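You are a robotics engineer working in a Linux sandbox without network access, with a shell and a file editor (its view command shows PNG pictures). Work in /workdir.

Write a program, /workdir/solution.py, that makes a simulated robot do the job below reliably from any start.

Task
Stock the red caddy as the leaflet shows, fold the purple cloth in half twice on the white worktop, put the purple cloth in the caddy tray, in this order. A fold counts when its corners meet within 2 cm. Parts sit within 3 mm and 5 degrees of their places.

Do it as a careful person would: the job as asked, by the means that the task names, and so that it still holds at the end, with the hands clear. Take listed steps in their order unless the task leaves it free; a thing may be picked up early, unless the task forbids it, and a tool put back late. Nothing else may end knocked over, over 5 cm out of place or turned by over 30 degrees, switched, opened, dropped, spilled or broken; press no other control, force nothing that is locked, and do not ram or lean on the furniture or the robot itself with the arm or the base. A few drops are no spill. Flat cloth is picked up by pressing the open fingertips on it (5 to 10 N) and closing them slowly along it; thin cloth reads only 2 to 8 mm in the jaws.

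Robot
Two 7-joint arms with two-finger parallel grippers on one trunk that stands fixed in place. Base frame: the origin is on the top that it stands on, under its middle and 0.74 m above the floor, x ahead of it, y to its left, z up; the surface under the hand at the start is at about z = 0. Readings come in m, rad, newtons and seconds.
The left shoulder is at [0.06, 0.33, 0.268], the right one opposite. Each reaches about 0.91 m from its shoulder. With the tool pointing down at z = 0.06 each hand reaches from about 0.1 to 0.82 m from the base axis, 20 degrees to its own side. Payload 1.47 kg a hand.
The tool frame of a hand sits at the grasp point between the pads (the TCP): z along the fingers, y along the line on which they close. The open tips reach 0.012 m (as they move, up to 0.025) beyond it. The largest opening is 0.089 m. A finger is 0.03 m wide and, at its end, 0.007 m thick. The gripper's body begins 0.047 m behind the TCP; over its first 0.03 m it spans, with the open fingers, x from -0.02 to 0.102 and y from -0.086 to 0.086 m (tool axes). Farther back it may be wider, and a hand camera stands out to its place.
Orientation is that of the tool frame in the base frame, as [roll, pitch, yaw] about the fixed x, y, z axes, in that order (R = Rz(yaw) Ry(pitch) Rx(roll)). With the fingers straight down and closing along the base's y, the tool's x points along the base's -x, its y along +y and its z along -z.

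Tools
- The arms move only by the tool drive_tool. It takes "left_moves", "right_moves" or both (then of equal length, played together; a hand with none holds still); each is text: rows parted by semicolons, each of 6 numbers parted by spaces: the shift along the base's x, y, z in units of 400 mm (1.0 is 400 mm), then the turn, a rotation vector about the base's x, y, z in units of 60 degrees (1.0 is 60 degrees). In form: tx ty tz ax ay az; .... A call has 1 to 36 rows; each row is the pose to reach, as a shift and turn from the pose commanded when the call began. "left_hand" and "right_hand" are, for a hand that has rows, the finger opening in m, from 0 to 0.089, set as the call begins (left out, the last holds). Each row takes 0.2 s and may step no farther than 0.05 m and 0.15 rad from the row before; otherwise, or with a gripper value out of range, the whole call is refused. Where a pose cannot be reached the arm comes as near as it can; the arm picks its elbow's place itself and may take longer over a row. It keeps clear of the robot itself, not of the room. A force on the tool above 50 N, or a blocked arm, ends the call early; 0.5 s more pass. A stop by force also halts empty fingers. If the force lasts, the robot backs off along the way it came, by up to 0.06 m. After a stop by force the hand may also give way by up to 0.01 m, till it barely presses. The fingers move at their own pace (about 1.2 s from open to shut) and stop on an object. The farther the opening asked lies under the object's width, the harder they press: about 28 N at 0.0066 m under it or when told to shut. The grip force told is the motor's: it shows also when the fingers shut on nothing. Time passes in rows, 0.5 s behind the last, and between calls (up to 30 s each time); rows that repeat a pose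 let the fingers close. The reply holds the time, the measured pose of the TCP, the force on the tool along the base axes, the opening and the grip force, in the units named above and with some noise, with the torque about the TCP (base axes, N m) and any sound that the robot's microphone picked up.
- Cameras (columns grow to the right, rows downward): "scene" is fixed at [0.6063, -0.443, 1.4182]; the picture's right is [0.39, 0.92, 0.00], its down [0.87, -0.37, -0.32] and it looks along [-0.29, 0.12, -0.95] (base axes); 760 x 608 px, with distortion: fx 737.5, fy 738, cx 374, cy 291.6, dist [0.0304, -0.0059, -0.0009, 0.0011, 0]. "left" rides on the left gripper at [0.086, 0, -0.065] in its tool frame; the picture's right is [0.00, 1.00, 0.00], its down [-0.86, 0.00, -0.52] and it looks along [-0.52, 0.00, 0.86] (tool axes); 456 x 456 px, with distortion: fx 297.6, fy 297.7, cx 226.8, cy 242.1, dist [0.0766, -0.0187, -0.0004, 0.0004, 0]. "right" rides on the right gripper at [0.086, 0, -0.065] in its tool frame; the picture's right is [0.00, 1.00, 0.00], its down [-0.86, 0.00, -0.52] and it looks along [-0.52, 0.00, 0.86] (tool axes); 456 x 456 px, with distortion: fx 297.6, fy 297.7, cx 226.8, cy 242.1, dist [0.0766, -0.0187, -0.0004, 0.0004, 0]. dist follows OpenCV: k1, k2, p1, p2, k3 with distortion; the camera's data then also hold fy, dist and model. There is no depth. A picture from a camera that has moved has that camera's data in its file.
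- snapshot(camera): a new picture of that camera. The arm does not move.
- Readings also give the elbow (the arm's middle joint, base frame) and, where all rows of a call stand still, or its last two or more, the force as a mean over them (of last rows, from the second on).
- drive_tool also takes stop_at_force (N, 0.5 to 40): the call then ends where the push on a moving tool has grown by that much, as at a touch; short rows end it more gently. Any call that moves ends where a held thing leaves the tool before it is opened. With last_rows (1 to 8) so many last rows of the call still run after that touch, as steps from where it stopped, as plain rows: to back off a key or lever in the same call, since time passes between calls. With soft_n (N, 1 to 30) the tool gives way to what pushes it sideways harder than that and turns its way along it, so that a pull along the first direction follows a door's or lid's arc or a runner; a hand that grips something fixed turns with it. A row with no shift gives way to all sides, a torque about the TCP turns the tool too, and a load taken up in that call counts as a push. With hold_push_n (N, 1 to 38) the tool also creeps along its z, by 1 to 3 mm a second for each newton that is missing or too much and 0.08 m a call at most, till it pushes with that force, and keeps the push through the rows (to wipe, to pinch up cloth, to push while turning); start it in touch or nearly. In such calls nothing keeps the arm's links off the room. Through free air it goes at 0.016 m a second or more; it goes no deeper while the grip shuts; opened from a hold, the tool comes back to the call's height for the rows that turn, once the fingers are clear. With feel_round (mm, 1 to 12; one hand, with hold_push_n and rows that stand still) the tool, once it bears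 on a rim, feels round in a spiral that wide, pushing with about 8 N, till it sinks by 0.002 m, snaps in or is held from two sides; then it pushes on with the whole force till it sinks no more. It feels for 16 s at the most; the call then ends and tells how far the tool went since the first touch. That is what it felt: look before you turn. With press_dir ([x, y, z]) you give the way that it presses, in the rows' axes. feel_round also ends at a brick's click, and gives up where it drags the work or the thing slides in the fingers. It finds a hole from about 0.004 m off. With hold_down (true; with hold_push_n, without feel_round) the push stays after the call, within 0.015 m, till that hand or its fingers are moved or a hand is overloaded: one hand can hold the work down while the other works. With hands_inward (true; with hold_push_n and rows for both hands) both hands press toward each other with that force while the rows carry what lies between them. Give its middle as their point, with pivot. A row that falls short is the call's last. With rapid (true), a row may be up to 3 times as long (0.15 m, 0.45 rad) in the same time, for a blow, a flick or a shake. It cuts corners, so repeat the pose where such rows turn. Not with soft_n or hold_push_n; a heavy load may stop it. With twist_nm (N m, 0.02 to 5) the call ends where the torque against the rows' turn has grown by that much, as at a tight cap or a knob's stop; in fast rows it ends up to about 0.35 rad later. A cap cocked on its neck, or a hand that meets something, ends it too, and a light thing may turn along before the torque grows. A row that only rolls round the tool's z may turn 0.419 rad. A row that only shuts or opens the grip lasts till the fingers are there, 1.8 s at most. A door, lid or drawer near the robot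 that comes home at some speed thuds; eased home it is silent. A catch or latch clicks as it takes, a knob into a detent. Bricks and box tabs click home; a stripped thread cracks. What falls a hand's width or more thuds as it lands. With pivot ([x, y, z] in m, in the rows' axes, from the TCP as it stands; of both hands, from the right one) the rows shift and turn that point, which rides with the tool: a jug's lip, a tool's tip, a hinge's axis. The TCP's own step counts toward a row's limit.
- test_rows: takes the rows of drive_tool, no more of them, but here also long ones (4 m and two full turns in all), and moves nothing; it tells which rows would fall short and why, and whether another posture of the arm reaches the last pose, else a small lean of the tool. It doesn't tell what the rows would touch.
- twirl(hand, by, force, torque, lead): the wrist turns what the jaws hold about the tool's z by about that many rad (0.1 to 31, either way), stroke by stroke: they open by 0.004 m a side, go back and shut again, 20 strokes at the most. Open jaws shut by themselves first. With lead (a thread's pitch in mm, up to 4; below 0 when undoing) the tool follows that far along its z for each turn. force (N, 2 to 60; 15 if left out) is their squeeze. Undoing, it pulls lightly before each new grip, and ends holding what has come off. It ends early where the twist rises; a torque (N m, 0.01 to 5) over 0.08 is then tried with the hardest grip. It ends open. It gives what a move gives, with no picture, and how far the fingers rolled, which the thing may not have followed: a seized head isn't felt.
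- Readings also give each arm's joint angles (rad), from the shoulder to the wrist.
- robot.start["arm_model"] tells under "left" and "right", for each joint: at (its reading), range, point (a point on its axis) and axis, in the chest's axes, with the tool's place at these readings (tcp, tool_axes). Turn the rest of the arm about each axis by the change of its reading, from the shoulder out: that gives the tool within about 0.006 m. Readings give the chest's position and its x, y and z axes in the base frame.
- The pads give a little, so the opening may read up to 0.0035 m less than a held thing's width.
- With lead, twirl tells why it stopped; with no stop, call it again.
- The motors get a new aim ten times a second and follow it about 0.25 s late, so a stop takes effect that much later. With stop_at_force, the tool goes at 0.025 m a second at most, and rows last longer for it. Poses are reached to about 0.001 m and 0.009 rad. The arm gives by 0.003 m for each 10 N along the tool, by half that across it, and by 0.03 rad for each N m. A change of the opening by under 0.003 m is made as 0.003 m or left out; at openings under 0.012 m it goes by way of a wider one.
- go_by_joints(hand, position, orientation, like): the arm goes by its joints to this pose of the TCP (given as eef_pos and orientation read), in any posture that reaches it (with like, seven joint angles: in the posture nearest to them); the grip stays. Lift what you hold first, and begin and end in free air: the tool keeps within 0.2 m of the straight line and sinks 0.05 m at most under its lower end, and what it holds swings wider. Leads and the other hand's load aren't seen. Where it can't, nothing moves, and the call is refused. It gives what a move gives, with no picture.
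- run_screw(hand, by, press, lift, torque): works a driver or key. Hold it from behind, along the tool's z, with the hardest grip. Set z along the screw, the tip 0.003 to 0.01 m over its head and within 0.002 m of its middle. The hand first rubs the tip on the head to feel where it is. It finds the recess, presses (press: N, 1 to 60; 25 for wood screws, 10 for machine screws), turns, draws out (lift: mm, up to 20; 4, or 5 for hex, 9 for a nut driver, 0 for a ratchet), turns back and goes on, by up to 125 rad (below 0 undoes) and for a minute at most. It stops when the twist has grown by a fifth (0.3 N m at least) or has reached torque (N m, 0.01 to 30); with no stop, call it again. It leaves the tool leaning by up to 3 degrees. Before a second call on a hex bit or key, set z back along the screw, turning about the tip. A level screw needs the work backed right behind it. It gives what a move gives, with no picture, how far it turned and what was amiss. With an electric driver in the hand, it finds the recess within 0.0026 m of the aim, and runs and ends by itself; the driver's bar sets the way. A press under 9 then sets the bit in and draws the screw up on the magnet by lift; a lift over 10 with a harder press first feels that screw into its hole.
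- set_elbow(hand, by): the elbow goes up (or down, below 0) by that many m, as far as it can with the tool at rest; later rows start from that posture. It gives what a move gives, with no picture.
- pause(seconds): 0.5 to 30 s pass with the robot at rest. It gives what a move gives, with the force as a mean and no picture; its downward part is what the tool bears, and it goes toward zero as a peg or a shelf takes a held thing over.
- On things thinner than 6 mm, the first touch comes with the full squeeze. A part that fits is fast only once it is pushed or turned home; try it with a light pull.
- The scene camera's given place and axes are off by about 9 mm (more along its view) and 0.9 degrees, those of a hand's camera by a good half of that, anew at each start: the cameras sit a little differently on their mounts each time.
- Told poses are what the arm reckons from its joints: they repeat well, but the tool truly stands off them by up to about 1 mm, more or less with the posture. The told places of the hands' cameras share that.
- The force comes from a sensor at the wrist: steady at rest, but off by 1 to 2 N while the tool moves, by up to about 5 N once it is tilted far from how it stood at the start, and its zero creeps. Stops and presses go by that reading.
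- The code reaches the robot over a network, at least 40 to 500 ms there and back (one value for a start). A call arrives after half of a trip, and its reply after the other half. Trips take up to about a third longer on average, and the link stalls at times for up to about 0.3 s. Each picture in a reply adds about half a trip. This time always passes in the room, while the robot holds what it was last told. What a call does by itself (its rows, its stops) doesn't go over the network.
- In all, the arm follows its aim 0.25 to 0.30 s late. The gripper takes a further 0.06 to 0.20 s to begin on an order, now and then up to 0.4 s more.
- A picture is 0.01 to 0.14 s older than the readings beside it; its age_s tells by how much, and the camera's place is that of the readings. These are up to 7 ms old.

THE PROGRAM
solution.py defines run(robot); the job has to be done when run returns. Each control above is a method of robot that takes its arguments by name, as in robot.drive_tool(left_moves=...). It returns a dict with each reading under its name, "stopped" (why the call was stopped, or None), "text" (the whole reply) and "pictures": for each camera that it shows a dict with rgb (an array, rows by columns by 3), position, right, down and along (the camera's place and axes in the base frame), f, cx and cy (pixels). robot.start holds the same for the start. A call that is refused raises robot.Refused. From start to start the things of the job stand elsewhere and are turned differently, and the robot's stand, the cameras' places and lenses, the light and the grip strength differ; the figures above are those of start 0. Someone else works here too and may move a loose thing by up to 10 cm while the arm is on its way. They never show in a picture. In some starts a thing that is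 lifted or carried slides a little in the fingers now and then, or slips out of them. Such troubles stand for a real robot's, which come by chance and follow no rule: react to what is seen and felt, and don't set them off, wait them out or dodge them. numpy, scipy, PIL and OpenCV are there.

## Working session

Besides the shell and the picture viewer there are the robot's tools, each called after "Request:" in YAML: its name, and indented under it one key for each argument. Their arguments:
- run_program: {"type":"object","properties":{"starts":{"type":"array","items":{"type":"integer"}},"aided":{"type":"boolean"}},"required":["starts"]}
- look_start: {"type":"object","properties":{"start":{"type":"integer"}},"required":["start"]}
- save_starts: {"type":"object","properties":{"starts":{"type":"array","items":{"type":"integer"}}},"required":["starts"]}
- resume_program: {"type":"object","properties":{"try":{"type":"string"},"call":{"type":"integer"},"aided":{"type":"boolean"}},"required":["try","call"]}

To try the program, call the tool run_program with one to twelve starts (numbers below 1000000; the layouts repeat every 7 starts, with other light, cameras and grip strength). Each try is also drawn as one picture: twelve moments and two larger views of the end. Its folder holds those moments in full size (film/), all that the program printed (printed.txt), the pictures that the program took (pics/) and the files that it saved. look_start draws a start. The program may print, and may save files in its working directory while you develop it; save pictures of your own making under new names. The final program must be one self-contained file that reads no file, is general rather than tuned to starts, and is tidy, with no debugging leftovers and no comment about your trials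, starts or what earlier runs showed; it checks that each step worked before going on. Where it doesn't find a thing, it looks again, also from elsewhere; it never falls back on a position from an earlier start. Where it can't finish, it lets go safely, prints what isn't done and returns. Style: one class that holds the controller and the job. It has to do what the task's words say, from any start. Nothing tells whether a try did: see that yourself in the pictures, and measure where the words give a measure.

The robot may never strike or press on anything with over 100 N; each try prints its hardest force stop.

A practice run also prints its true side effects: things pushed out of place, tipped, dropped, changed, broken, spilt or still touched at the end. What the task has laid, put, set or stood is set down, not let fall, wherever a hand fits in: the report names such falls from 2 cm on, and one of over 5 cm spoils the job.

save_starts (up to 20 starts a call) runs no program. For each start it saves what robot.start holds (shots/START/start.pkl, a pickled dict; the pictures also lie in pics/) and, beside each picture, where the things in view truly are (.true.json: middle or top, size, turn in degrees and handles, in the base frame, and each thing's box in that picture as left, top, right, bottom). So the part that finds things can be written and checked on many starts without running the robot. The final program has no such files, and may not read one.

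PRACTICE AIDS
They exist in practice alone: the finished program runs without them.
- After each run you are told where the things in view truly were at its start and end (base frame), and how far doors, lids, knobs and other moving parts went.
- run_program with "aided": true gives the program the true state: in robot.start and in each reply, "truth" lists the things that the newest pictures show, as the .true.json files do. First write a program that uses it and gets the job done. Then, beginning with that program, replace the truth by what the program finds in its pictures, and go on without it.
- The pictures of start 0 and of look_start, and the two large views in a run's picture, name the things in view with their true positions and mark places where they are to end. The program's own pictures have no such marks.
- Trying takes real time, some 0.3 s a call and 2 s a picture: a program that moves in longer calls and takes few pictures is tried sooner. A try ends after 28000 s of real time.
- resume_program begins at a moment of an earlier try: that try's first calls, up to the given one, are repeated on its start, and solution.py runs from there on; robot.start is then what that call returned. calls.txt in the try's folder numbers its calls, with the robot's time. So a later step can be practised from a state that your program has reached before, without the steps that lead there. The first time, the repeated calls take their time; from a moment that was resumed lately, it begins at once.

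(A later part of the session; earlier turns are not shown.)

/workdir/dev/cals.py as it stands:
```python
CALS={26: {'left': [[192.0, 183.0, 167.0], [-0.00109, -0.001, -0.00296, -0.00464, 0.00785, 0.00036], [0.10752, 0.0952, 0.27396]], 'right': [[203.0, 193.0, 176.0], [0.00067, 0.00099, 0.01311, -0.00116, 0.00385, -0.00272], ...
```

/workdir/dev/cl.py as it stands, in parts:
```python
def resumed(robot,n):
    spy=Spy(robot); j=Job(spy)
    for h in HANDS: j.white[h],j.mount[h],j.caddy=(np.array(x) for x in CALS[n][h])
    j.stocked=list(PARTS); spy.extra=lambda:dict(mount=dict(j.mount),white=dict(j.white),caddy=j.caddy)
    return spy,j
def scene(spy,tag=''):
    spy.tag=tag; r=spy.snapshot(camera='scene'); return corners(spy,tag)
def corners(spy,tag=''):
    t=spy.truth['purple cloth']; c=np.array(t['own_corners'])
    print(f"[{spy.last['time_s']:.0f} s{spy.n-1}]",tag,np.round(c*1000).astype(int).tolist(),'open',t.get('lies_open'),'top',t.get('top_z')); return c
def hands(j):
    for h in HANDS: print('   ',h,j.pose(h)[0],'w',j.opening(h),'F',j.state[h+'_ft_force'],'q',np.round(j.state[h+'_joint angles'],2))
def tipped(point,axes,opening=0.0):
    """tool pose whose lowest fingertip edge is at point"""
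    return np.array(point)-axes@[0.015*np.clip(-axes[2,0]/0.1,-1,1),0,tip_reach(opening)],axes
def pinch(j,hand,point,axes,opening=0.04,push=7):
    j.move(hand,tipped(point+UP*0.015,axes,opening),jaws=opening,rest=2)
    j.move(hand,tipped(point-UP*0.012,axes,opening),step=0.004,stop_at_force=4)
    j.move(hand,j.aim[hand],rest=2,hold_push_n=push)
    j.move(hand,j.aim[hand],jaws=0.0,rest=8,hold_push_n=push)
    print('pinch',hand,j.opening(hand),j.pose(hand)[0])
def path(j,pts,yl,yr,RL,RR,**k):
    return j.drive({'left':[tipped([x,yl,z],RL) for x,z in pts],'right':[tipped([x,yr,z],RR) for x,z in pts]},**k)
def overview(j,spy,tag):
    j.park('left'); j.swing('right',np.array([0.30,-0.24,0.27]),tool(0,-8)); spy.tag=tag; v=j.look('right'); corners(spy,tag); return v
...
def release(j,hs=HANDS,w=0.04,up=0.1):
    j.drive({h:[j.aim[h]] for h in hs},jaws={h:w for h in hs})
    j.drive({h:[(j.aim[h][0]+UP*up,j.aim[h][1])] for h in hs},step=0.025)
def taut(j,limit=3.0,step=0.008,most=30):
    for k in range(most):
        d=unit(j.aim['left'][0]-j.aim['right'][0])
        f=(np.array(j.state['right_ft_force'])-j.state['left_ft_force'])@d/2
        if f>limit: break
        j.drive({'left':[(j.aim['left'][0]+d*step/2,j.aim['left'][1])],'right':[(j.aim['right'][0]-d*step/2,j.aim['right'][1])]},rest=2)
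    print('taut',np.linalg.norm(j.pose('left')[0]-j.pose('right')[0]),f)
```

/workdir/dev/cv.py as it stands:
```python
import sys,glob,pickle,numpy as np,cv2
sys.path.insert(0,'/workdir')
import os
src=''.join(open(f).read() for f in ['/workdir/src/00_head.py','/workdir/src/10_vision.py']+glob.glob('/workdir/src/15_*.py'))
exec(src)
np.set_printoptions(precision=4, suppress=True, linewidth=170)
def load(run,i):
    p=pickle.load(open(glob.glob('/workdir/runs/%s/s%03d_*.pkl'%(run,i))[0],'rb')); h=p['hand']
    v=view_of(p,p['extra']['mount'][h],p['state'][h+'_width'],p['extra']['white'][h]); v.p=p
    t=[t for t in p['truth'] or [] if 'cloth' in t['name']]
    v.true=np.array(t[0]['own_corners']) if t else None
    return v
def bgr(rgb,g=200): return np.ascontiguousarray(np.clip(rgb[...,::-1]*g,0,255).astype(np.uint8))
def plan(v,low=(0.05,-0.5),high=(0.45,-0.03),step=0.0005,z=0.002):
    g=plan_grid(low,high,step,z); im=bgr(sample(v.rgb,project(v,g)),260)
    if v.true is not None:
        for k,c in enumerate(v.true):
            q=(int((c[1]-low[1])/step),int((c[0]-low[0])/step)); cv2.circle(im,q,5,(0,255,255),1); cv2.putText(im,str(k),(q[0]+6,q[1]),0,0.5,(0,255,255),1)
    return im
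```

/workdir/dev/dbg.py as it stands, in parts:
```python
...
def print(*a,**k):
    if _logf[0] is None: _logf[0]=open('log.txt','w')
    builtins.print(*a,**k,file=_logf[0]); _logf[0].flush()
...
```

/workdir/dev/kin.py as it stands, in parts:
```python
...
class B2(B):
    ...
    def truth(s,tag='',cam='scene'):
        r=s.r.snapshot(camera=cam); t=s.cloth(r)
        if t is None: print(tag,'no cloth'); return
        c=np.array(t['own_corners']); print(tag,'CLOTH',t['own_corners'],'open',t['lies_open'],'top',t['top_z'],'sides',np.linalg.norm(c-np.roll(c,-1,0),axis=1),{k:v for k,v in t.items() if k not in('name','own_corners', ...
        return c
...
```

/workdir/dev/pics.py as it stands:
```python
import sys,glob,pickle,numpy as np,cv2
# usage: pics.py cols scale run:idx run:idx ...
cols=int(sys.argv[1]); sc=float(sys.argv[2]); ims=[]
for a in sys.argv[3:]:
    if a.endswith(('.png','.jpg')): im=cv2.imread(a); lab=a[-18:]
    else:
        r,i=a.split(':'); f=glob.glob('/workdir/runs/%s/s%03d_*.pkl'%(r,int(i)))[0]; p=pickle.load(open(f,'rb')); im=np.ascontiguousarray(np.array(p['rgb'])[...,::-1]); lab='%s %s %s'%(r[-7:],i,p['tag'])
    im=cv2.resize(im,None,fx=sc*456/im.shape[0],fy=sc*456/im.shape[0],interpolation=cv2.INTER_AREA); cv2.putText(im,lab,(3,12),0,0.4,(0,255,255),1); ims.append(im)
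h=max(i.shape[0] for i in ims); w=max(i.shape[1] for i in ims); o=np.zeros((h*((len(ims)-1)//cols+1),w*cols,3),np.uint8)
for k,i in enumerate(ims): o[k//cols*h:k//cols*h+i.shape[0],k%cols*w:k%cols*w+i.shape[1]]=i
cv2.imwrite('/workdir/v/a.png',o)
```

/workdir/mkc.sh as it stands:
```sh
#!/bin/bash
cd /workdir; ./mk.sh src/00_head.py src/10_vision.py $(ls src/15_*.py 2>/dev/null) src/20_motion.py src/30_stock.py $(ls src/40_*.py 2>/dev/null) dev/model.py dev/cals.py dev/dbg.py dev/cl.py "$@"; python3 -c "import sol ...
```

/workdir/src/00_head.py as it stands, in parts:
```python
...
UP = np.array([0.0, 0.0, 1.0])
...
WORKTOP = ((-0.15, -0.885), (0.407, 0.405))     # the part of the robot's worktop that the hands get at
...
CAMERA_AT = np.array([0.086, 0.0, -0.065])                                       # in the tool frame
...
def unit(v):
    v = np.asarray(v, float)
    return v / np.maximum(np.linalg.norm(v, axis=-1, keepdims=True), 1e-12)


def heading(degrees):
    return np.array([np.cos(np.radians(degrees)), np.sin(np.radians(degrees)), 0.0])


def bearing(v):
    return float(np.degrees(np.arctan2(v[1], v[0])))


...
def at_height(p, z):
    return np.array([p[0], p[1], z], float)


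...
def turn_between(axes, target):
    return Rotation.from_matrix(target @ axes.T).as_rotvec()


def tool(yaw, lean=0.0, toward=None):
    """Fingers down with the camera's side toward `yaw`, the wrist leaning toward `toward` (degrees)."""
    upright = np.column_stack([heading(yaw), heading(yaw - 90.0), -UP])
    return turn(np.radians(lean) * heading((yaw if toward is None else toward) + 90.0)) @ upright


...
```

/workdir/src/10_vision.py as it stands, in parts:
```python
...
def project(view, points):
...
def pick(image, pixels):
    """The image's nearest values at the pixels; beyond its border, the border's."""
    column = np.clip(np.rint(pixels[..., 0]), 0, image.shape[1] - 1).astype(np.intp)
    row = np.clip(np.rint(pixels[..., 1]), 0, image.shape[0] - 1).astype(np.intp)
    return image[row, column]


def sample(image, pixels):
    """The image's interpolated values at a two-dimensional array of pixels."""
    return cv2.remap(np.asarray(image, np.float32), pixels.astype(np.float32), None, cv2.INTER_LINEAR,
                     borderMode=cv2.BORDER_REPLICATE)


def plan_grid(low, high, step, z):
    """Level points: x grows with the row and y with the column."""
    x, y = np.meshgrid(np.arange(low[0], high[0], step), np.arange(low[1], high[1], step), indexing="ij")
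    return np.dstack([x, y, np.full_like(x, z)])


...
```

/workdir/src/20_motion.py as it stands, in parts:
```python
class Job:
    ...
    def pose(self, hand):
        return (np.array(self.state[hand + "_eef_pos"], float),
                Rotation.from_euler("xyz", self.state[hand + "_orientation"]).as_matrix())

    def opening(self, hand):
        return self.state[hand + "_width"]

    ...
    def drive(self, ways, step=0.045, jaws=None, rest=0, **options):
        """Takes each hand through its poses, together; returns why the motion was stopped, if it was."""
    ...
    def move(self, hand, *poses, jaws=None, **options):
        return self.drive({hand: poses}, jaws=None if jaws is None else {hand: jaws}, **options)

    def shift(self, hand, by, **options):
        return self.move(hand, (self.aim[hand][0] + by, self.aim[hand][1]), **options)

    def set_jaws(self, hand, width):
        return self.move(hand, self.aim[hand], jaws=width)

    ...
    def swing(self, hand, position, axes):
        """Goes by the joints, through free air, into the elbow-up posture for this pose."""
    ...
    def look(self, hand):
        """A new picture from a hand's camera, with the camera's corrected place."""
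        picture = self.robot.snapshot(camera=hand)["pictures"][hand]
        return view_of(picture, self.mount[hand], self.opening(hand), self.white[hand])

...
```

```bash
cd /workdir; cut -c1-260 runs/021_start27/log.txt | head -14;  python3 dev/pics.py 4 0.8 021_start27:{1,2,3,4,5,6,7,8} && echo ok
```

```text
[183 s0] start [[198, -319, 1], [143, -220, 1], [334, -242, 1], [223, -389, 2]] open 0.28 top 0.061
pinch left 0.0033 [ 0.3393 -0.2474  0.0264]
[201 s3] left up [[193, -317, 1], [143, -231, 1], [363, -205, 37], [329, -398, 2]] open 0.39 top 0.071
[203 s4] left away [[178, -325, 1], [140, -233, 1], [355, -140, 38], [384, -326, 2]] open 0.44 top 0.071
pinch right 0.0 [ 0.3799 -0.3183  0.0272]
taut 0.462608743972701 -0.2
[261 s7] taut [[307, -85, 1], [225, -21, 86], [297, 13, 330], [326, -7, 135]] open 0.12 top 0.36
    left [0.3001 0.0025 0.3592] w 0.0033 F [0.1, -0.2, -0.4] q [ 1.   -0.23 -0.05  1.91 -0.01  1.48  0.95]
    right [ 0.2996 -0.4601  0.362 ] w 0.0 F [0.4, -0.1, -0.4] q [-0.06 -0.72 -0.27  2.24 -0.18  1.61 -0.27]
real 198.64180541038513
ok
```

View /workdir/v/a.png

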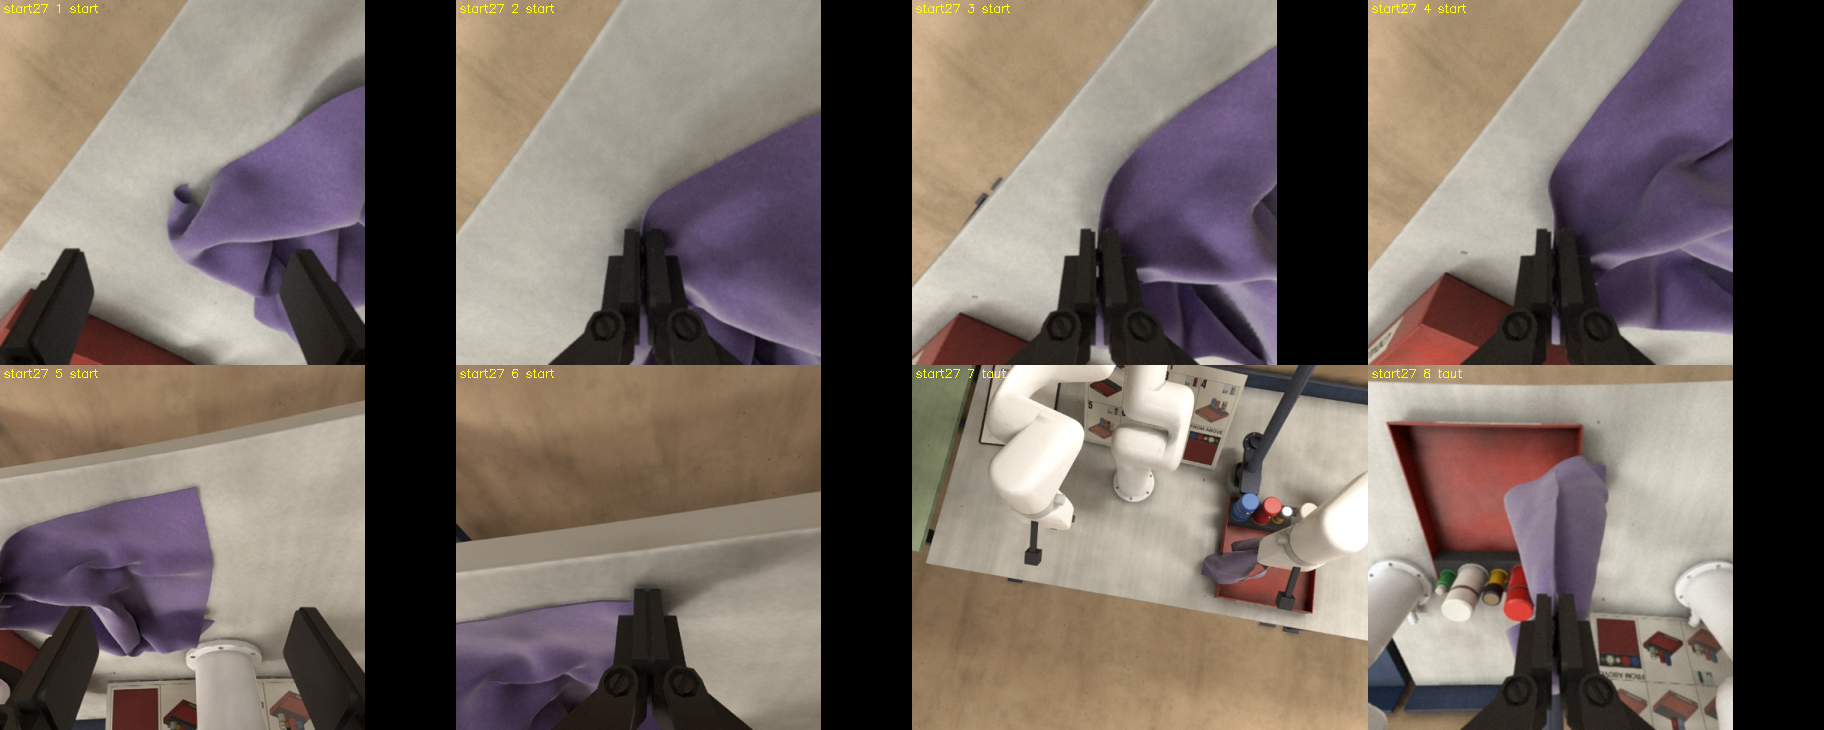

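```bash
cd /workdir; cat > dev/c3.py <<'E'
def run(robot):
    spy,j=resumed(robot,27)
    c=scene(spy,'start')
    RL=tool(-5,0)
    j.swing('right',*tipped([0.25,-0.5,0.2],tool(-30)))
    pl=np.array([0.343,-0.237,0])
    j.swing('left',*tipped(pl+UP*0.08,RL)); j.look('left')
    pinch(j,'left',pl,RL,0.03); j.look('left')
    j.move('left',tipped(pl+(0.01,0.02,0.03),RL),step=0.015,rest=1); j.look('left'); c=corners(spy,'left up')
    j.move('left',tipped([0.35,-0.14,0.05],RL),step=0.015,rest=1); j.look('left'); c=corners(spy,'left away')
    j.swing('right',np.array([0.33,-0.38,0.2]),tool(-20)); j.look('right')
    print('real',time.time()-spy.t0)
E
./mkc.sh dev/c3.py
```

```text
(no output)
```

Request:
resume_program:
  try: "011_start27"
  call: 100
  aided: true

```text
start 27: the program ran to its end; ended at 206 s after 15 calls; force stops 0; side effects: wiping cloth is still touched; picture: runs/022_start27/film.png
truly, at the start (base frame, m): cleaner can middle [0.228, -0.463, 0.067], turned 131.0 degrees; dye can middle [0.075, -0.676, 0.067], turned 136.0 degrees; developer can middle [0.033, -0.518, 0.067], turned 167.0 degrees; pocket lamp middle [0.115, -0.518, 0.052], turned 96.0 degrees; marking crayon middle [0.355, -0.521, 0.043], turned 116.0 degrees; purple cloth middle [0.227, -0.266, 0.019], its own corners [[0.198, -0.319, 0.001], [0.143, -0.22, 0.001], [0.334, -0.242, 0.001], [0.223, -0.389, 0.002]], 28% lying open; white worktop top [0.044, -0.24, 0.0], turned 90.0 degrees; caddy tray top [0.254, 0.095, 0.004], turned 90.0 degrees; clipboard middle [-0.148, -0.73, 0.009], turned 94.0 degrees; red caddy middle [0.217, 0.095, 0.021], turned 90.0 degrees
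truly, at the end (base frame, m): cleaner can middle [0.107, -0.003, 0.071], turned 179.0 degrees; dye can middle [0.108, 0.058, 0.071], turned -62.0 degrees; pocket lamp middle [0.108, 0.108, 0.056], turned -100.0 degrees; purple cloth middle [0.236, -0.247, 0.018], its own corners [[0.193, -0.316, 0.001], [0.143, -0.234, 0.001], [0.332, -0.138, 0.047], [0.321, -0.399, 0.002]], 39% lying open; white worktop top [0.044, -0.24, 0.0], turned 90.0 degrees; caddy tray top [0.254, 0.095, 0.004], turned 90.0 degrees; red caddy middle [0.217, 0.095, 0.021], turned 90.0 degrees
```

```bash
cd /workdir; cut -c1-260 runs/022_start27/log.txt | head -14;  python3 dev/pics.py 5 0.8 022_start27:{1,2,3,4,5} && echo ok
```

```text
[183 s0] start [[198, -319, 1], [143, -220, 1], [334, -242, 1], [223, -389, 2]] open 0.28 top 0.061
pinch left 0.0015 [ 0.3455 -0.2372  0.0247]
[200 s3] left up [[198, -319, 1], [143, -220, 1], [335, -215, 27], [223, -389, 2]] open 0.28 top 0.061
[204 s4] left away [[193, -316, 1], [143, -234, 1], [332, -138, 47], [321, -399, 2]] open 0.39 top 0.059
real 45.419039249420166
ok
```

View /workdir/v/a.png

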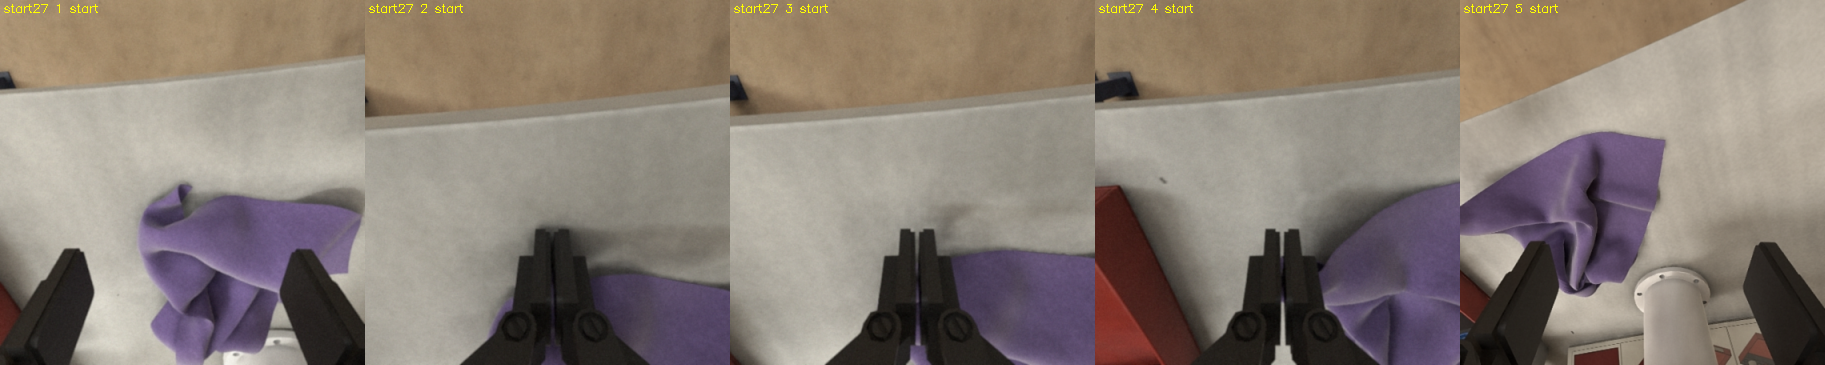

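```bash
cd /workdir; tail -2 runs/022_start27/calls.txt; cat > dev/c4.py <<'E'
def run(robot):
    spy,j=resumed(robot,27)
    c=scene(spy,'start')
    RR=tool(-48)
    pr=at_height(c[3],0)-0.011*heading(-48)
    j.move('right',tipped(pr+UP*0.06,RR),jaws=0.028,rest=2); j.look('right')
    pinch(j,'right',pr,RR,0.028); j.look('right')
    RL,RR=tool(90),tool(-90)
    j.drive({'left':[tipped([0.33,-0.12,0.1],tool(30)),tipped([0.30,-0.11,0.34],RL)],'right':[tipped([0.32,-0.37,0.1],tool(-60)),tipped([0.30,-0.36,0.34],RR)]},step=0.025,rest=5)
    taut(j,1.5); scene(spy,'taut'); j.look('left'); j.look('right'); hands(j)
    print('real',time.time()-spy.t0)
E
./mkc.sh dev/c4.py
```

```text
114 205.5 s go_by_joints
115 205.7 s snapshot
```

Request:
resume_program:
  try: "022_start27"
  call: 115
  aided: true

```text
start 27: the program ran to its end; ended at 259 s after 42 calls; force stops 0; side effects: wiping cloth is still touched; picture: runs/023_start27/film.png
truly, at the start (base frame, m): cleaner can middle [0.228, -0.463, 0.067], turned 131.0 degrees; dye can middle [0.075, -0.676, 0.067], turned 136.0 degrees; developer can middle [0.033, -0.518, 0.067], turned 167.0 degrees; pocket lamp middle [0.115, -0.518, 0.052], turned 96.0 degrees; marking crayon middle [0.355, -0.521, 0.043], turned 116.0 degrees; purple cloth middle [0.227, -0.266, 0.019], its own corners [[0.198, -0.319, 0.001], [0.143, -0.22, 0.001], [0.334, -0.242, 0.001], [0.223, -0.389, 0.002]], 28% lying open; white worktop top [0.044, -0.24, 0.0], turned 90.0 degrees; caddy tray top [0.254, 0.095, 0.004], turned 90.0 degrees; clipboard middle [-0.148, -0.73, 0.009], turned 94.0 degrees; red caddy middle [0.217, 0.095, 0.021], turned 90.0 degrees
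truly, at the end (base frame, m): cleaner can middle [0.107, -0.003, 0.071], turned 179.0 degrees; dye can middle [0.108, 0.058, 0.071], turned -62.0 degrees; developer can middle [0.108, 0.157, 0.071], turned -50.0 degrees; pocket lamp middle [0.108, 0.108, 0.056], turned -100.0 degrees; marking crayon middle [0.107, 0.204, 0.047], turned 67.0 degrees; purple cloth middle [0.257, -0.174, 0.019], its own corners [[0.135, -0.29, 0.001], [0.14, -0.205, 0.001], [0.336, -0.013, 0.083], [0.418, -0.26, 0.002]], 54% lying open; caddy tray top [0.254, 0.095, 0.004], turned 90.0 degrees; red caddy middle [0.217, 0.095, 0.021], turned 90.0 degrees
```

```bash
cd /workdir; cut -c1-260 runs/023_start27/log.txt | head -14;  python3 dev/pics.py 5 0.8 023_start27:{1,2,3,4,5} && echo ok
```

```text
[206 s0] start [[193, -316, 1], [143, -234, 1], [332, -138, 47], [321, -399, 2]] open 0.39 top 0.059
pinch right 0.0 [ 0.3148 -0.3915  0.0258]
  [218.2] start drive_tool left [ 0.3395 -0.1299  0.095 ] w 0.0015 F [0.1, 0.4, -0.5] q [ 1.05  0.39 -0.03  1.93  0.02  0.83  1.2 ]  stopped in row 3 (right hand): the held thing left the tool; the commanded pose is now the measured one
  [218.2] start drive_tool right [ 0.3154 -0.381   0.0685] w 0.0 F [0.2, -0.3, -0.1] q [-0.29 -0.42  0.12  2.97  0.09  0.58  0.67]  stopped in row 3 (right hand): the held thing left the tool; the commanded pose is now the measured one
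taut 0.49536578404245885 -0.07904841899446903
[258 s3] taut [[135, -290, 1], [140, -205, 1], [336, -13, 83], [418, -260, 2]] open 0.54 top 0.095
    left [ 0.3507 -0.0104  0.1071] w 0.0015 F [0.0, -0.1, -0.3] q [ 0.94  0.11 -0.08  2.29  0.02  0.75  1.04]
    right [ 0.3033 -0.5009  0.0566] w 0.0 F [0.3, -0.4, -0.1] q [-0.51 -0.22 -0.12  2.86 -0.04  0.5   0.35]
real 150.41000723838806
ok
```

View /workdir/v/a.png

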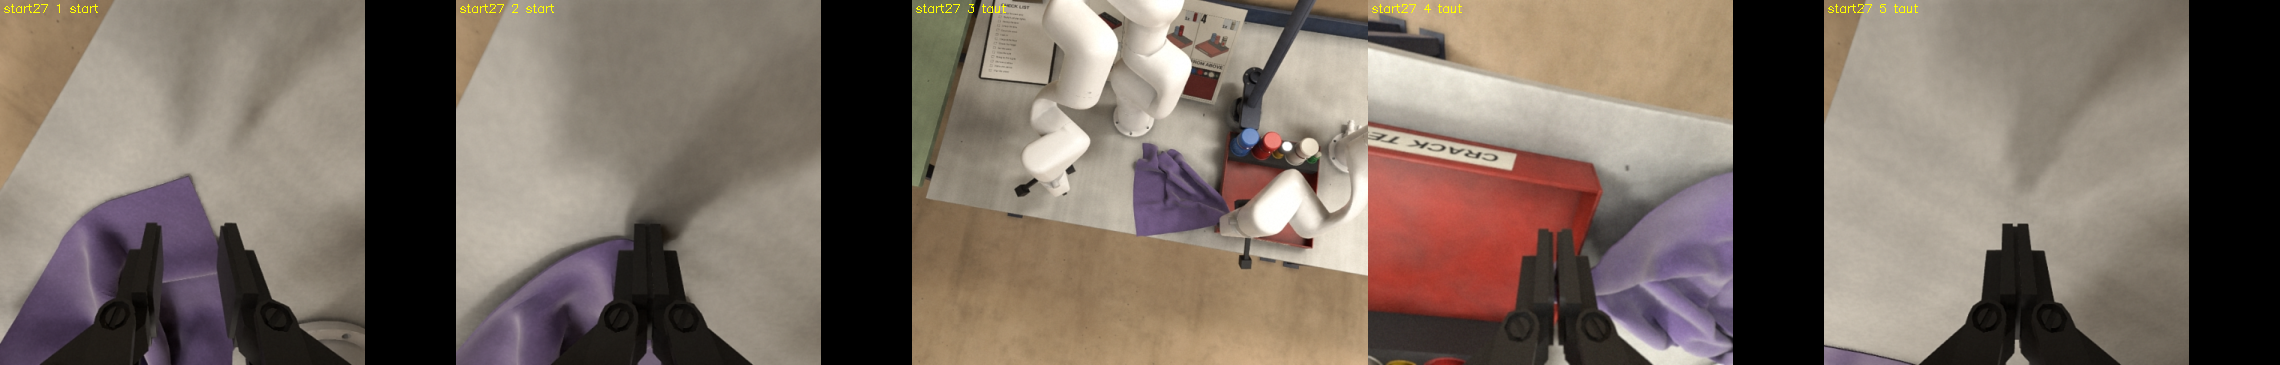

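```bash
cd /workdir; cat > src/15_cloth_vision.py <<'E'
# ---------------------------------------------------------------- the cloth

def cloth_plan(views, z=0.002):
    """The cloth from above, a millimetre to the cell: the places that are purple in every view that shows them."""
    def judged(grid):
        pixels = [project(view, grid) for view in views]
        shown = [pick(view.free, at) for view, at in zip(views, pixels)]
        bare = [seen & (sample(view.masks["purple"], at) < 0.5) for view, at, seen in zip(views, pixels, shown)]
        return np.any(shown, axis=0) & ~np.any(bare, axis=0), np.any(shown, axis=0)

    coarse = plan_grid(WORKTOP[0], np.add(WORKTOP[1], 0.06), 0.006, z)
    labels, count = ndimage.label(ndimage.binary_opening(judged(coarse)[0]))
    if not count:
        return None
    spots = coarse[labels == np.bincount(labels[labels > 0]).argmax()]
    grid = plan_grid(spots.min(0) - 0.07, spots.max(0) + 0.07, 0.001, z)
    cloth, shown = judged(grid)
    labels = ndimage.label(ndimage.binary_closing(cloth, iterations=1))[0]
    cloth = ndimage.binary_fill_holes(labels == np.bincount(labels[labels > 0]).argmax())
    outline = max(cv2.findContours(np.uint8(cloth), cv2.RETR_EXTERNAL, cv2.CHAIN_APPROX_NONE)[0], key=len)[:, 0]
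    return SimpleNamespace(grid=grid, cloth=cloth, shown=shown, outline=grid[outline[:, 1], outline[:, 0]])


def on_plan(plan, layer, points):
    return pick(layer, (points - plan.grid[0, 0])[..., 1::-1] / 0.001)


def disc_mean(layer, radius):
    disc = np.float32(np.hypot(*np.ogrid[-radius:radius + 1, -radius:radius + 1]) <= radius)
    return cv2.filter2D(np.float32(layer), -1, disc / disc.sum(), borderType=cv2.BORDER_CONSTANT)


def tips_of(plan):
    """The outline's pointed places, each with the way that it points and the cloth's share of discs round it."""
    shares = np.column_stack([on_plan(plan, disc_mean(plan.cloth, radius), plan.outline) for radius in (7, 16, 32)])
    hidden = on_plan(plan, disc_mean(~plan.shown, 10), plan.outline) > 0.01
    blunt = shares[:, :2].mean(1)
    tips = []
    for k in np.flatnonzero((blunt == ndimage.minimum_filter1d(blunt, 41, mode="wrap")) & (blunt < 0.4) & ~hidden):
        at = plan.outline[k]
        near = plan.grid[plan.cloth & (np.linalg.norm(plan.grid - at, axis=2) < 0.02)]
        if all(np.linalg.norm(at - tip.at) > 0.01 for tip in tips):
            tips.append(SimpleNamespace(at=at, out=unit(at - near.mean(0)), shares=shares[k]))
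    return tips
E
cat >> dev/cv.py <<'E'
def draw(v,pl,tips=None,scale=1.5):
    im=bgr(sample(v.rgb,project(v,pl.grid)),240); im=cv2.resize(im,None,fx=scale,fy=scale)
    P=lambda c:tuple(int(x) for x in ((np.array(c)-pl.grid[0,0])[1::-1]/0.001+0.5)*scale)
    for c in pl.outline[::3]: im[P(c)[::-1]]=(0,0,255)
    if v.true is not None:
        for k,c in enumerate(v.true): cv2.circle(im,P(c),4,(0,160,255),1); cv2.putText(im,str(k),P(c+0.004),0,0.4,(0,160,255),1)
    for t in tips or []:
        cv2.line(im,P(t.at),P(t.at+0.015*t.out),(0,150,0),1); cv2.putText(im,' '.join('%d'%(100*s) for s in t.shares),P(t.at+0.02*t.out-(0,0.02,0)),0,0.4,(0,100,0),1)
    return im
def sheet(ims,cols,f='/workdir/v/a.png'):
    h=max(i.shape[0] for i in ims); w=max(i.shape[1] for i in ims); o=np.zeros((h*((len(ims)-1)//cols+1),w*cols,3),np.uint8)
    for k,i in enumerate(ims): o[k//cols*h:k//cols*h+i.shape[0],k%cols*w:k%cols*w+i.shape[1]]=i
    cv2.imwrite(f,o)
E
python3 - <<'E'
exec(open('/workdir/dev/cv.py').read())
ims=[]
for r,i in (('018_start27',1),('020_start27',6),('022_start27',1),('022_start27',5)):
    v=load(r,i); pl=cloth_plan([v]); ims.append(draw(v,pl,tips_of(pl),1.1))
sheet(ims,4)
E
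```

```text
(no output)
```

View /workdir/v/a.png

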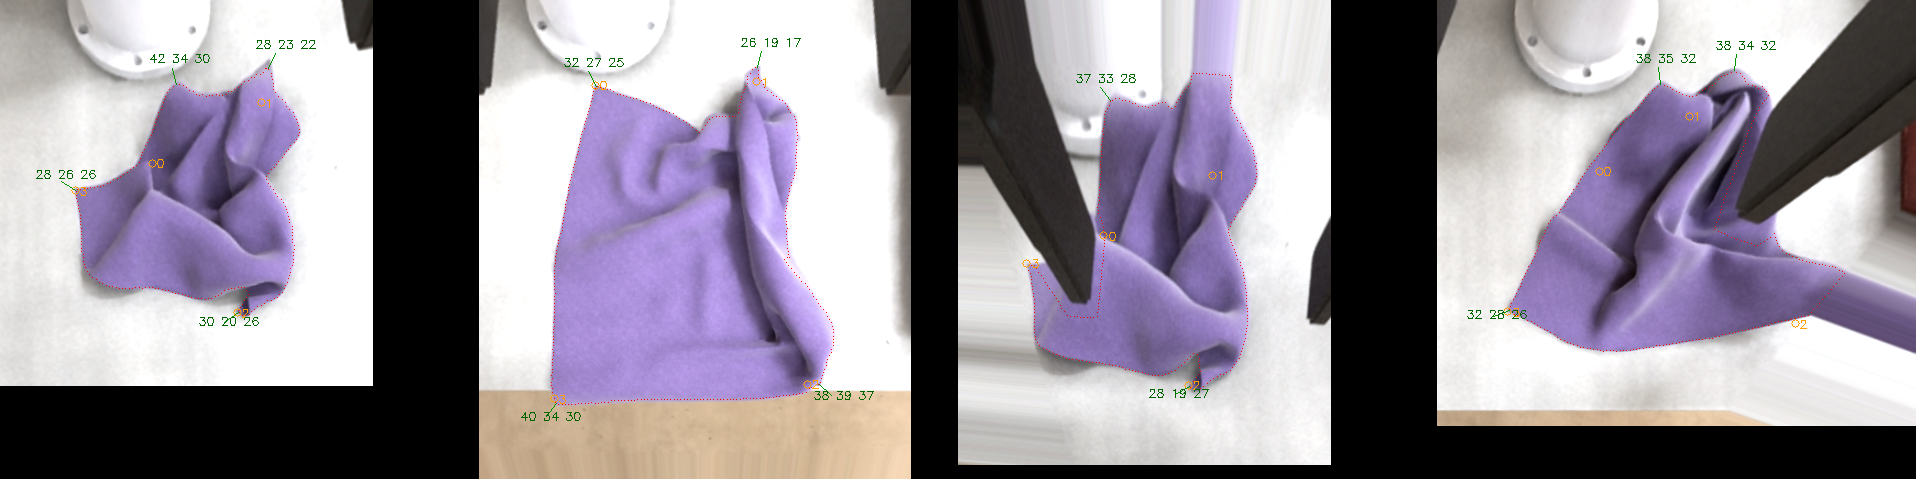

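```bash
cd /workdir; cat >> dev/cl.py <<'E'
def tip_near(j,hand,at,side,h=0.16):
    """look from straight above at the tip nearest to `at`"""
    R=tool(side); p=at_height(at+0.015*heading(side),h)-R@CAMERA_AT
    if np.linalg.norm(p-j.aim[hand][0])<0.15 and np.linalg.norm(turn_between(R,j.aim[hand][1]))<1.2: j.move(hand,(p,R),jaws=0.06,rest=1)
    else: j.swing(hand,p,R)
    v=j.look(hand); pl=cloth_plan([v]); ts=tips_of(pl)
    return min(ts,key=lambda t:np.linalg.norm(t.at-at))
def pinch2(j,hand,point,axes,opening=0.04,push=7,slow=False):
    j.move(hand,tipped(point+UP*0.012,axes,opening),jaws=opening,rest=1)
    j.move(hand,tipped(point-UP*0.012,axes,opening),step=0.005,stop_at_force=4)
    j.move(hand,j.aim[hand],rest=2,hold_push_n=push)
    if slow:
        for w in np.arange(opening-0.008,0.011,-0.008): j.move(hand,j.aim[hand],jaws=w,rest=1,hold_push_n=push)
    j.move(hand,j.aim[hand],jaws=0.0,rest=5,hold_push_n=push)
    return j.opening(hand)
E
cat > dev/c4.py <<'E'
def run(robot):
    spy,j=resumed(robot,27)
    c=scene(spy,'start'); at=at_height(c[3],0); side=-48
    # name, yaw rel. to bisector, in along tool x, in along tool y, opening
    for name,dy,ix,iy,op in (('A',0,0.02,0,0.04),('C',45,0.010,0.012,0.04),('E',90,0,0.012,0.04),('D',45,0.010,0.010,0.052),('F',45,0.01,0.026,0.04),('B',0,0.028,0,0.04)):
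        t=tip_near(j,'right',at,side); side=bearing(t.out); R=tool(side+dy)
        p=at_height(t.at,0)-ix*R[:,0]-iy*R[:,1]
        w=pinch2(j,'right',p,R,op); z=j.pose('right')[0][2]
        j.shift('right',UP*0.03,step=0.01,rest=1); spy.tag=name; j.look('right'); c=np.array(spy.truth['purple cloth']['own_corners'])
        pos,ax=j.pose('right'); w2=j.opening('right')
        j.move('right',tipped(p+UP*0.004+0.012*t.out,R),step=0.01,rest=1); j.set_jaws('right',0.045); j.shift('right',UP*0.04,rest=1); j.look('right'); c2=np.array(spy.truth['purple cloth']['own_corners'])
        print(name,'tip',t.at,round(side),t.shares,'w',w,w2,'z',z,'corner in tool',(c[3]-pos)@ax,'after release moved',(c2[3]-t.at-0.012*t.out)@R,'t',spy.last['time_s'])
        at=at_height(c2[3],0)
    print('real',time.time()-spy.t0)
E
./mkc.sh dev/c4.py
```

```text
(no output)
```

Request:
resume_program:
  try: "022_start27"
  call: 115
  aided: true

```text
start 27: the program ran to its end; ended at 320 s after 73 calls; force stops 0; side effects: wiping cloth is still touched; picture: runs/024_start27/film.png
truly, at the start (base frame, m): cleaner can middle [0.228, -0.463, 0.067], turned 131.0 degrees; dye can middle [0.075, -0.676, 0.067], turned 136.0 degrees; developer can middle [0.033, -0.518, 0.067], turned 167.0 degrees; pocket lamp middle [0.115, -0.518, 0.052], turned 96.0 degrees; marking crayon middle [0.355, -0.521, 0.043], turned 116.0 degrees; purple cloth middle [0.227, -0.266, 0.019], its own corners [[0.198, -0.319, 0.001], [0.143, -0.22, 0.001], [0.334, -0.242, 0.001], [0.223, -0.389, 0.002]], 28% lying open; white worktop top [0.044, -0.24, 0.0], turned 90.0 degrees; caddy tray top [0.254, 0.095, 0.004], turned 90.0 degrees; clipboard middle [-0.148, -0.73, 0.009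], turned 94.0 degrees; red caddy middle [0.217, 0.095, 0.021], turned 90.0 degrees
truly, at the end (base frame, m): cleaner can middle [0.107, -0.003, 0.071], turned 179.0 degrees; dye can middle [0.108, 0.058, 0.071], turned -62.0 degrees; pocket lamp middle [0.108, 0.108, 0.056], turned -100.0 degrees; purple cloth middle [0.261, -0.264, 0.016], its own corners [[0.142, -0.328, 0.001], [0.145, -0.239, 0.001], [0.332, -0.138, 0.047], [0.382, -0.395, 0.009]], 43% lying open; white worktop top [0.044, -0.24, 0.0], turned 90.0 degrees; caddy tray top [0.254, 0.095, 0.004], turned 90.0 degrees; red caddy middle [0.217, 0.095, 0.021], turned 90.0 degrees
```

```bash
cd /workdir; cut -c1-260 runs/024_start27/log.txt | head -24;  python3 dev/pics.py 6 0.6 024_start27:{1,4,7,10,13,16,2,5,8,11,14,17,3,6,9,12,15,18} && echo ok
```

```text
[206 s0] start [[193, -316, 1], [143, -234, 1], [332, -138, 47], [321, -399, 2]] open 0.39 top 0.059
A tip [ 0.32  -0.398  0.002] -69 [0.3356 0.2873 0.2711] w 0.0024 0.0024 z 0.0259 corner in tool [0.0171 0.0003 0.0131] after release moved [ 0.0017 -0.0075 -0.    ] t 225.8
C tip [ 0.33  -0.408  0.002] -67 [0.2685 0.2434 0.2502] w 0.0024 0.0024 z 0.0262 corner in tool [0.0112 0.     0.0251] after release moved [ 0.0002 -0.0109  0.001 ] t 241.9
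E tip [ 0.337 -0.409  0.002] -67 [0.302  0.2748 0.263 ] w 0.0024 0.0024 z 0.0259 corner in tool [0.0014 0.0008 0.0247] after release moved [ 0.0135 -0.0106  0.001 ] t 260.4
D tip [ 0.349 -0.404  0.002] -51 [0.3423 0.34   0.3409] w 0.0096 0.0096 z 0.0266 corner in tool [0.003  0.004  0.0082] after release moved [-0.0031 -0.005   0.001 ] t 279.5
F tip [ 0.353 -0.407  0.002] -66 [0.3691 0.335  0.3325] w 0.0036 0.0033 z 0.0262 corner in tool [0.0193 0.0036 0.0364] after release moved [ 0.0012 -0.0282  0.001 ] t 300.8
B tip [ 0.367 -0.392  0.002] -68 [0.2953 0.2597 0.2362] w 0.0036 0.0033 z 0.0276 corner in tool [0.0256 0.0058 0.02  ] after release moved [-0.0037 -0.0128 -0.007 ] t 319.4
real 298.1178460121155
ok
```

View /workdir/v/a.png

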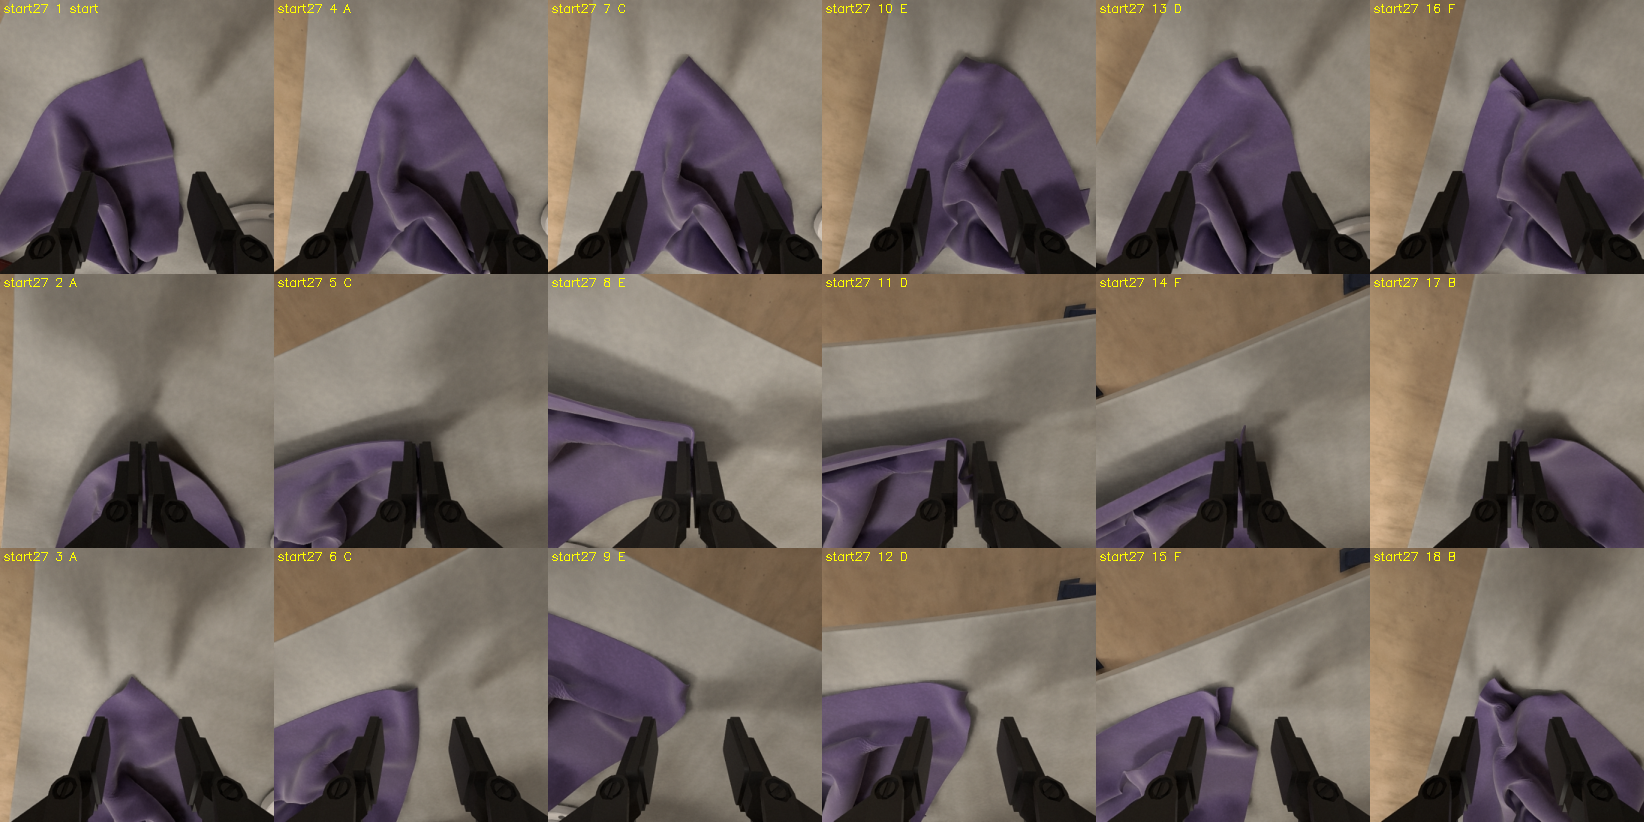

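```bash
cd /workdir; cat > dev/c4.py <<'E'
def run(robot):
    spy,j=resumed(robot,27)
    c=scene(spy,'start')
    t=tip_near(j,'right',at_height(c[3],0),-60); R=tool(bearing(t.out))
    print(pinch2(j,'right',at_height(t.at,0)-0.02*t.out,R))
    RL,RR=tool(90),tool(-90)
    j.drive({'left':[tipped([0.33,-0.12,0.1],tool(30)),tipped([0.30,-0.11,0.34],RL)],'right':[tipped([0.32,-0.37,0.1],tool(-70)),tipped([0.30,-0.35,0.34],RR)]},step=0.025,rest=5)
    taut(j,1.5,most=10); scene(spy,'taut'); j.look('left'); j.look('right'); hands(j)
    print('real',time.time()-spy.t0)
E
./mkc.sh dev/c4.py
```

```text
(no output)
```

Request:
resume_program:
  try: "022_start27"
  call: 115
  aided: true

```text
start 27: the program ran to its end; ended at 234 s after 17 calls; force stops 0; side effects: wiping cloth is still touched; picture: runs/025_start27/film.png
truly, at the start (base frame, m): cleaner can middle [0.228, -0.463, 0.067], turned 131.0 degrees; dye can middle [0.075, -0.676, 0.067], turned 136.0 degrees; developer can middle [0.033, -0.518, 0.067], turned 167.0 degrees; pocket lamp middle [0.115, -0.518, 0.052], turned 96.0 degrees; marking crayon middle [0.355, -0.521, 0.043], turned 116.0 degrees; purple cloth middle [0.227, -0.266, 0.019], its own corners [[0.198, -0.319, 0.001], [0.143, -0.22, 0.001], [0.334, -0.242, 0.001], [0.223, -0.389, 0.002]], 28% lying open; white worktop top [0.044, -0.24, 0.0], turned 90.0 degrees; caddy tray top [0.254, 0.095, 0.004], turned 90.0 degrees; clipboard middle [-0.148, -0.73, 0.009], turned 94.0 degrees; red caddy middle [0.217, 0.095, 0.021], turned 90.0 degrees
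truly, at the end (base frame, m): cleaner can middle [0.107, -0.003, 0.071], turned 179.0 degrees; dye can middle [0.108, 0.058, 0.071], turned -62.0 degrees; pocket lamp middle [0.108, 0.108, 0.056], turned -100.0 degrees; purple cloth middle [0.292, -0.237, 0.203], its own corners [[0.336, -0.385, 0.052], [0.287, -0.092, 0.061], [0.3, -0.103, 0.341], [0.298, -0.385, 0.355]], 10% lying open; white worktop top [0.044, -0.24, 0.0], turned 90.0 degrees; caddy tray top [0.254, 0.095, 0.004], turned 90.0 degrees; red caddy middle [0.217, 0.095, 0.021], turned 90.0 degrees
```

```bash
cd /workdir; cut -c1-260 runs/025_start27/log.txt | head -24; tail -1 runs/025_start27/calls.txt;  python3 dev/pics.py 3 0.9 025_start27:{2,3,4} && echo ok
```

```text
[206 s0] start [[193, -316, 1], [143, -234, 1], [332, -138, 47], [321, -399, 2]] open 0.39 top 0.059
0.0024
taut 0.2856218654094955 3.5
[233 s2] taut [[326, -387, 50], [294, -91, 61], [300, -103, 341], [298, -385, 355]] open 0.1 top 0.355
    left [ 0.2998 -0.0874  0.3652] w 0.0021 F [0.1, -3.6, -0.4] q [ 1.15  0.01 -0.1   1.63  0.    1.49  2.62]
    right [ 0.2983 -0.373   0.362 ] w 0.0024 F [0.2, 3.4, -0.5] q [-0.47 -0.81  0.17  2.3   0.12  1.64  1.22]
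real 81.13468265533447
132 234.0 s snapshot
ok
```

View /workdir/v/a.png

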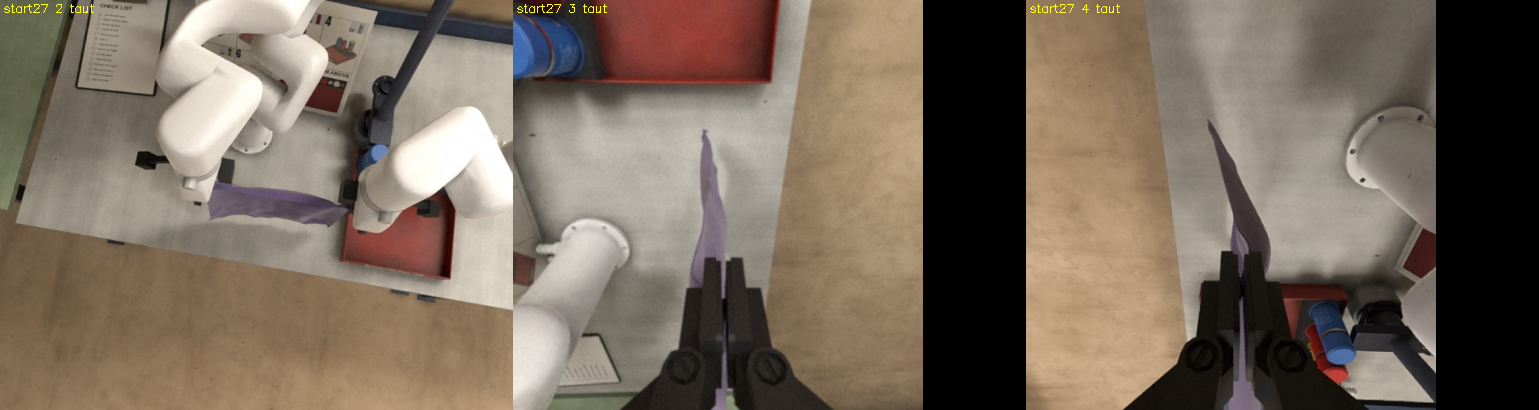

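```bash
cd /workdir; cat > dev/c5.py <<'E'
def run(robot):
    spy,j=resumed(robot,27)
    RL,RR=tool(90),tool(-90)
    yl,yr=-0.083,-0.363
    path(j,[(0.3,0.33),(0.18,0.33)],yl,yr,RL,tool(-90,10,0),rest=6,step=0.03); scene(spy,'back'); hands(j)
    path(j,[(0.185,0.28)],yl,yr,RL,tool(-90,10,0),rest=1,step=0.015); scene(spy,'touch')
    path(j,[(0.25,0.21),(0.33,0.12),(0.41,0.045),(0.475,0.01)],yl,yr,RL,RR,step=0.02,rest=2); scene(spy,'down'); hands(j)
    release(j); 
    overview(j,spy,'flat')
    print('real',time.time()-spy.t0)
E
./mkc.sh dev/c5.py
```

```text
(no output)
```

Request:
resume_program:
  try: "025_start27"
  call: 132
  aided: true

```text
start 27: the program ran to its end; ended at 256 s after 11 calls; force stops 0; side effects: none; picture: runs/026_start27/film.png
truly, at the start (base frame, m): cleaner can middle [0.228, -0.463, 0.067], turned 131.0 degrees; dye can middle [0.075, -0.676, 0.067], turned 136.0 degrees; developer can middle [0.033, -0.518, 0.067], turned 167.0 degrees; pocket lamp middle [0.115, -0.518, 0.052], turned 96.0 degrees; marking crayon middle [0.355, -0.521, 0.043], turned 116.0 degrees; purple cloth middle [0.227, -0.266, 0.019], its own corners [[0.198, -0.319, 0.001], [0.143, -0.22, 0.001], [0.334, -0.242, 0.001], [0.223, -0.389, 0.002]], 28% lying open; white worktop top [0.044, -0.24, 0.0], turned 90.0 degrees; caddy tray top [0.254, 0.095, 0.004], turned 90.0 degrees; clipboard middle [-0.148, -0.73, 0.009], turned 94.0 degrees; red caddy middle [0.217, 0.095, 0.021], turned 90.0 degrees
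truly, at the end (base frame, m): cleaner can middle [0.107, -0.003, 0.071], turned 179.0 degrees; dye can middle [0.108, 0.058, 0.071], turned -62.0 degrees; developer can middle [0.108, 0.157, 0.071], turned -50.0 degrees; pocket lamp middle [0.108, 0.108, 0.056], turned -100.0 degrees; marking crayon middle [0.107, 0.204, 0.047], turned 67.0 degrees; purple cloth middle [0.332, -0.239, -0.013], its own corners [[0.189, -0.398, 0.001], [0.193, -0.089, 0.001], [0.402, -0.088, -0.085], [0.419, -0.395, -0.089]], 73% lying open; white worktop top [0.044, -0.24, 0.0], turned 90.0 degrees; caddy tray top [0.254, 0.095, 0.004], turned 90.0 degrees; red caddy middle [0.217, 0.095, 0.021], turned 90.0 degrees
```

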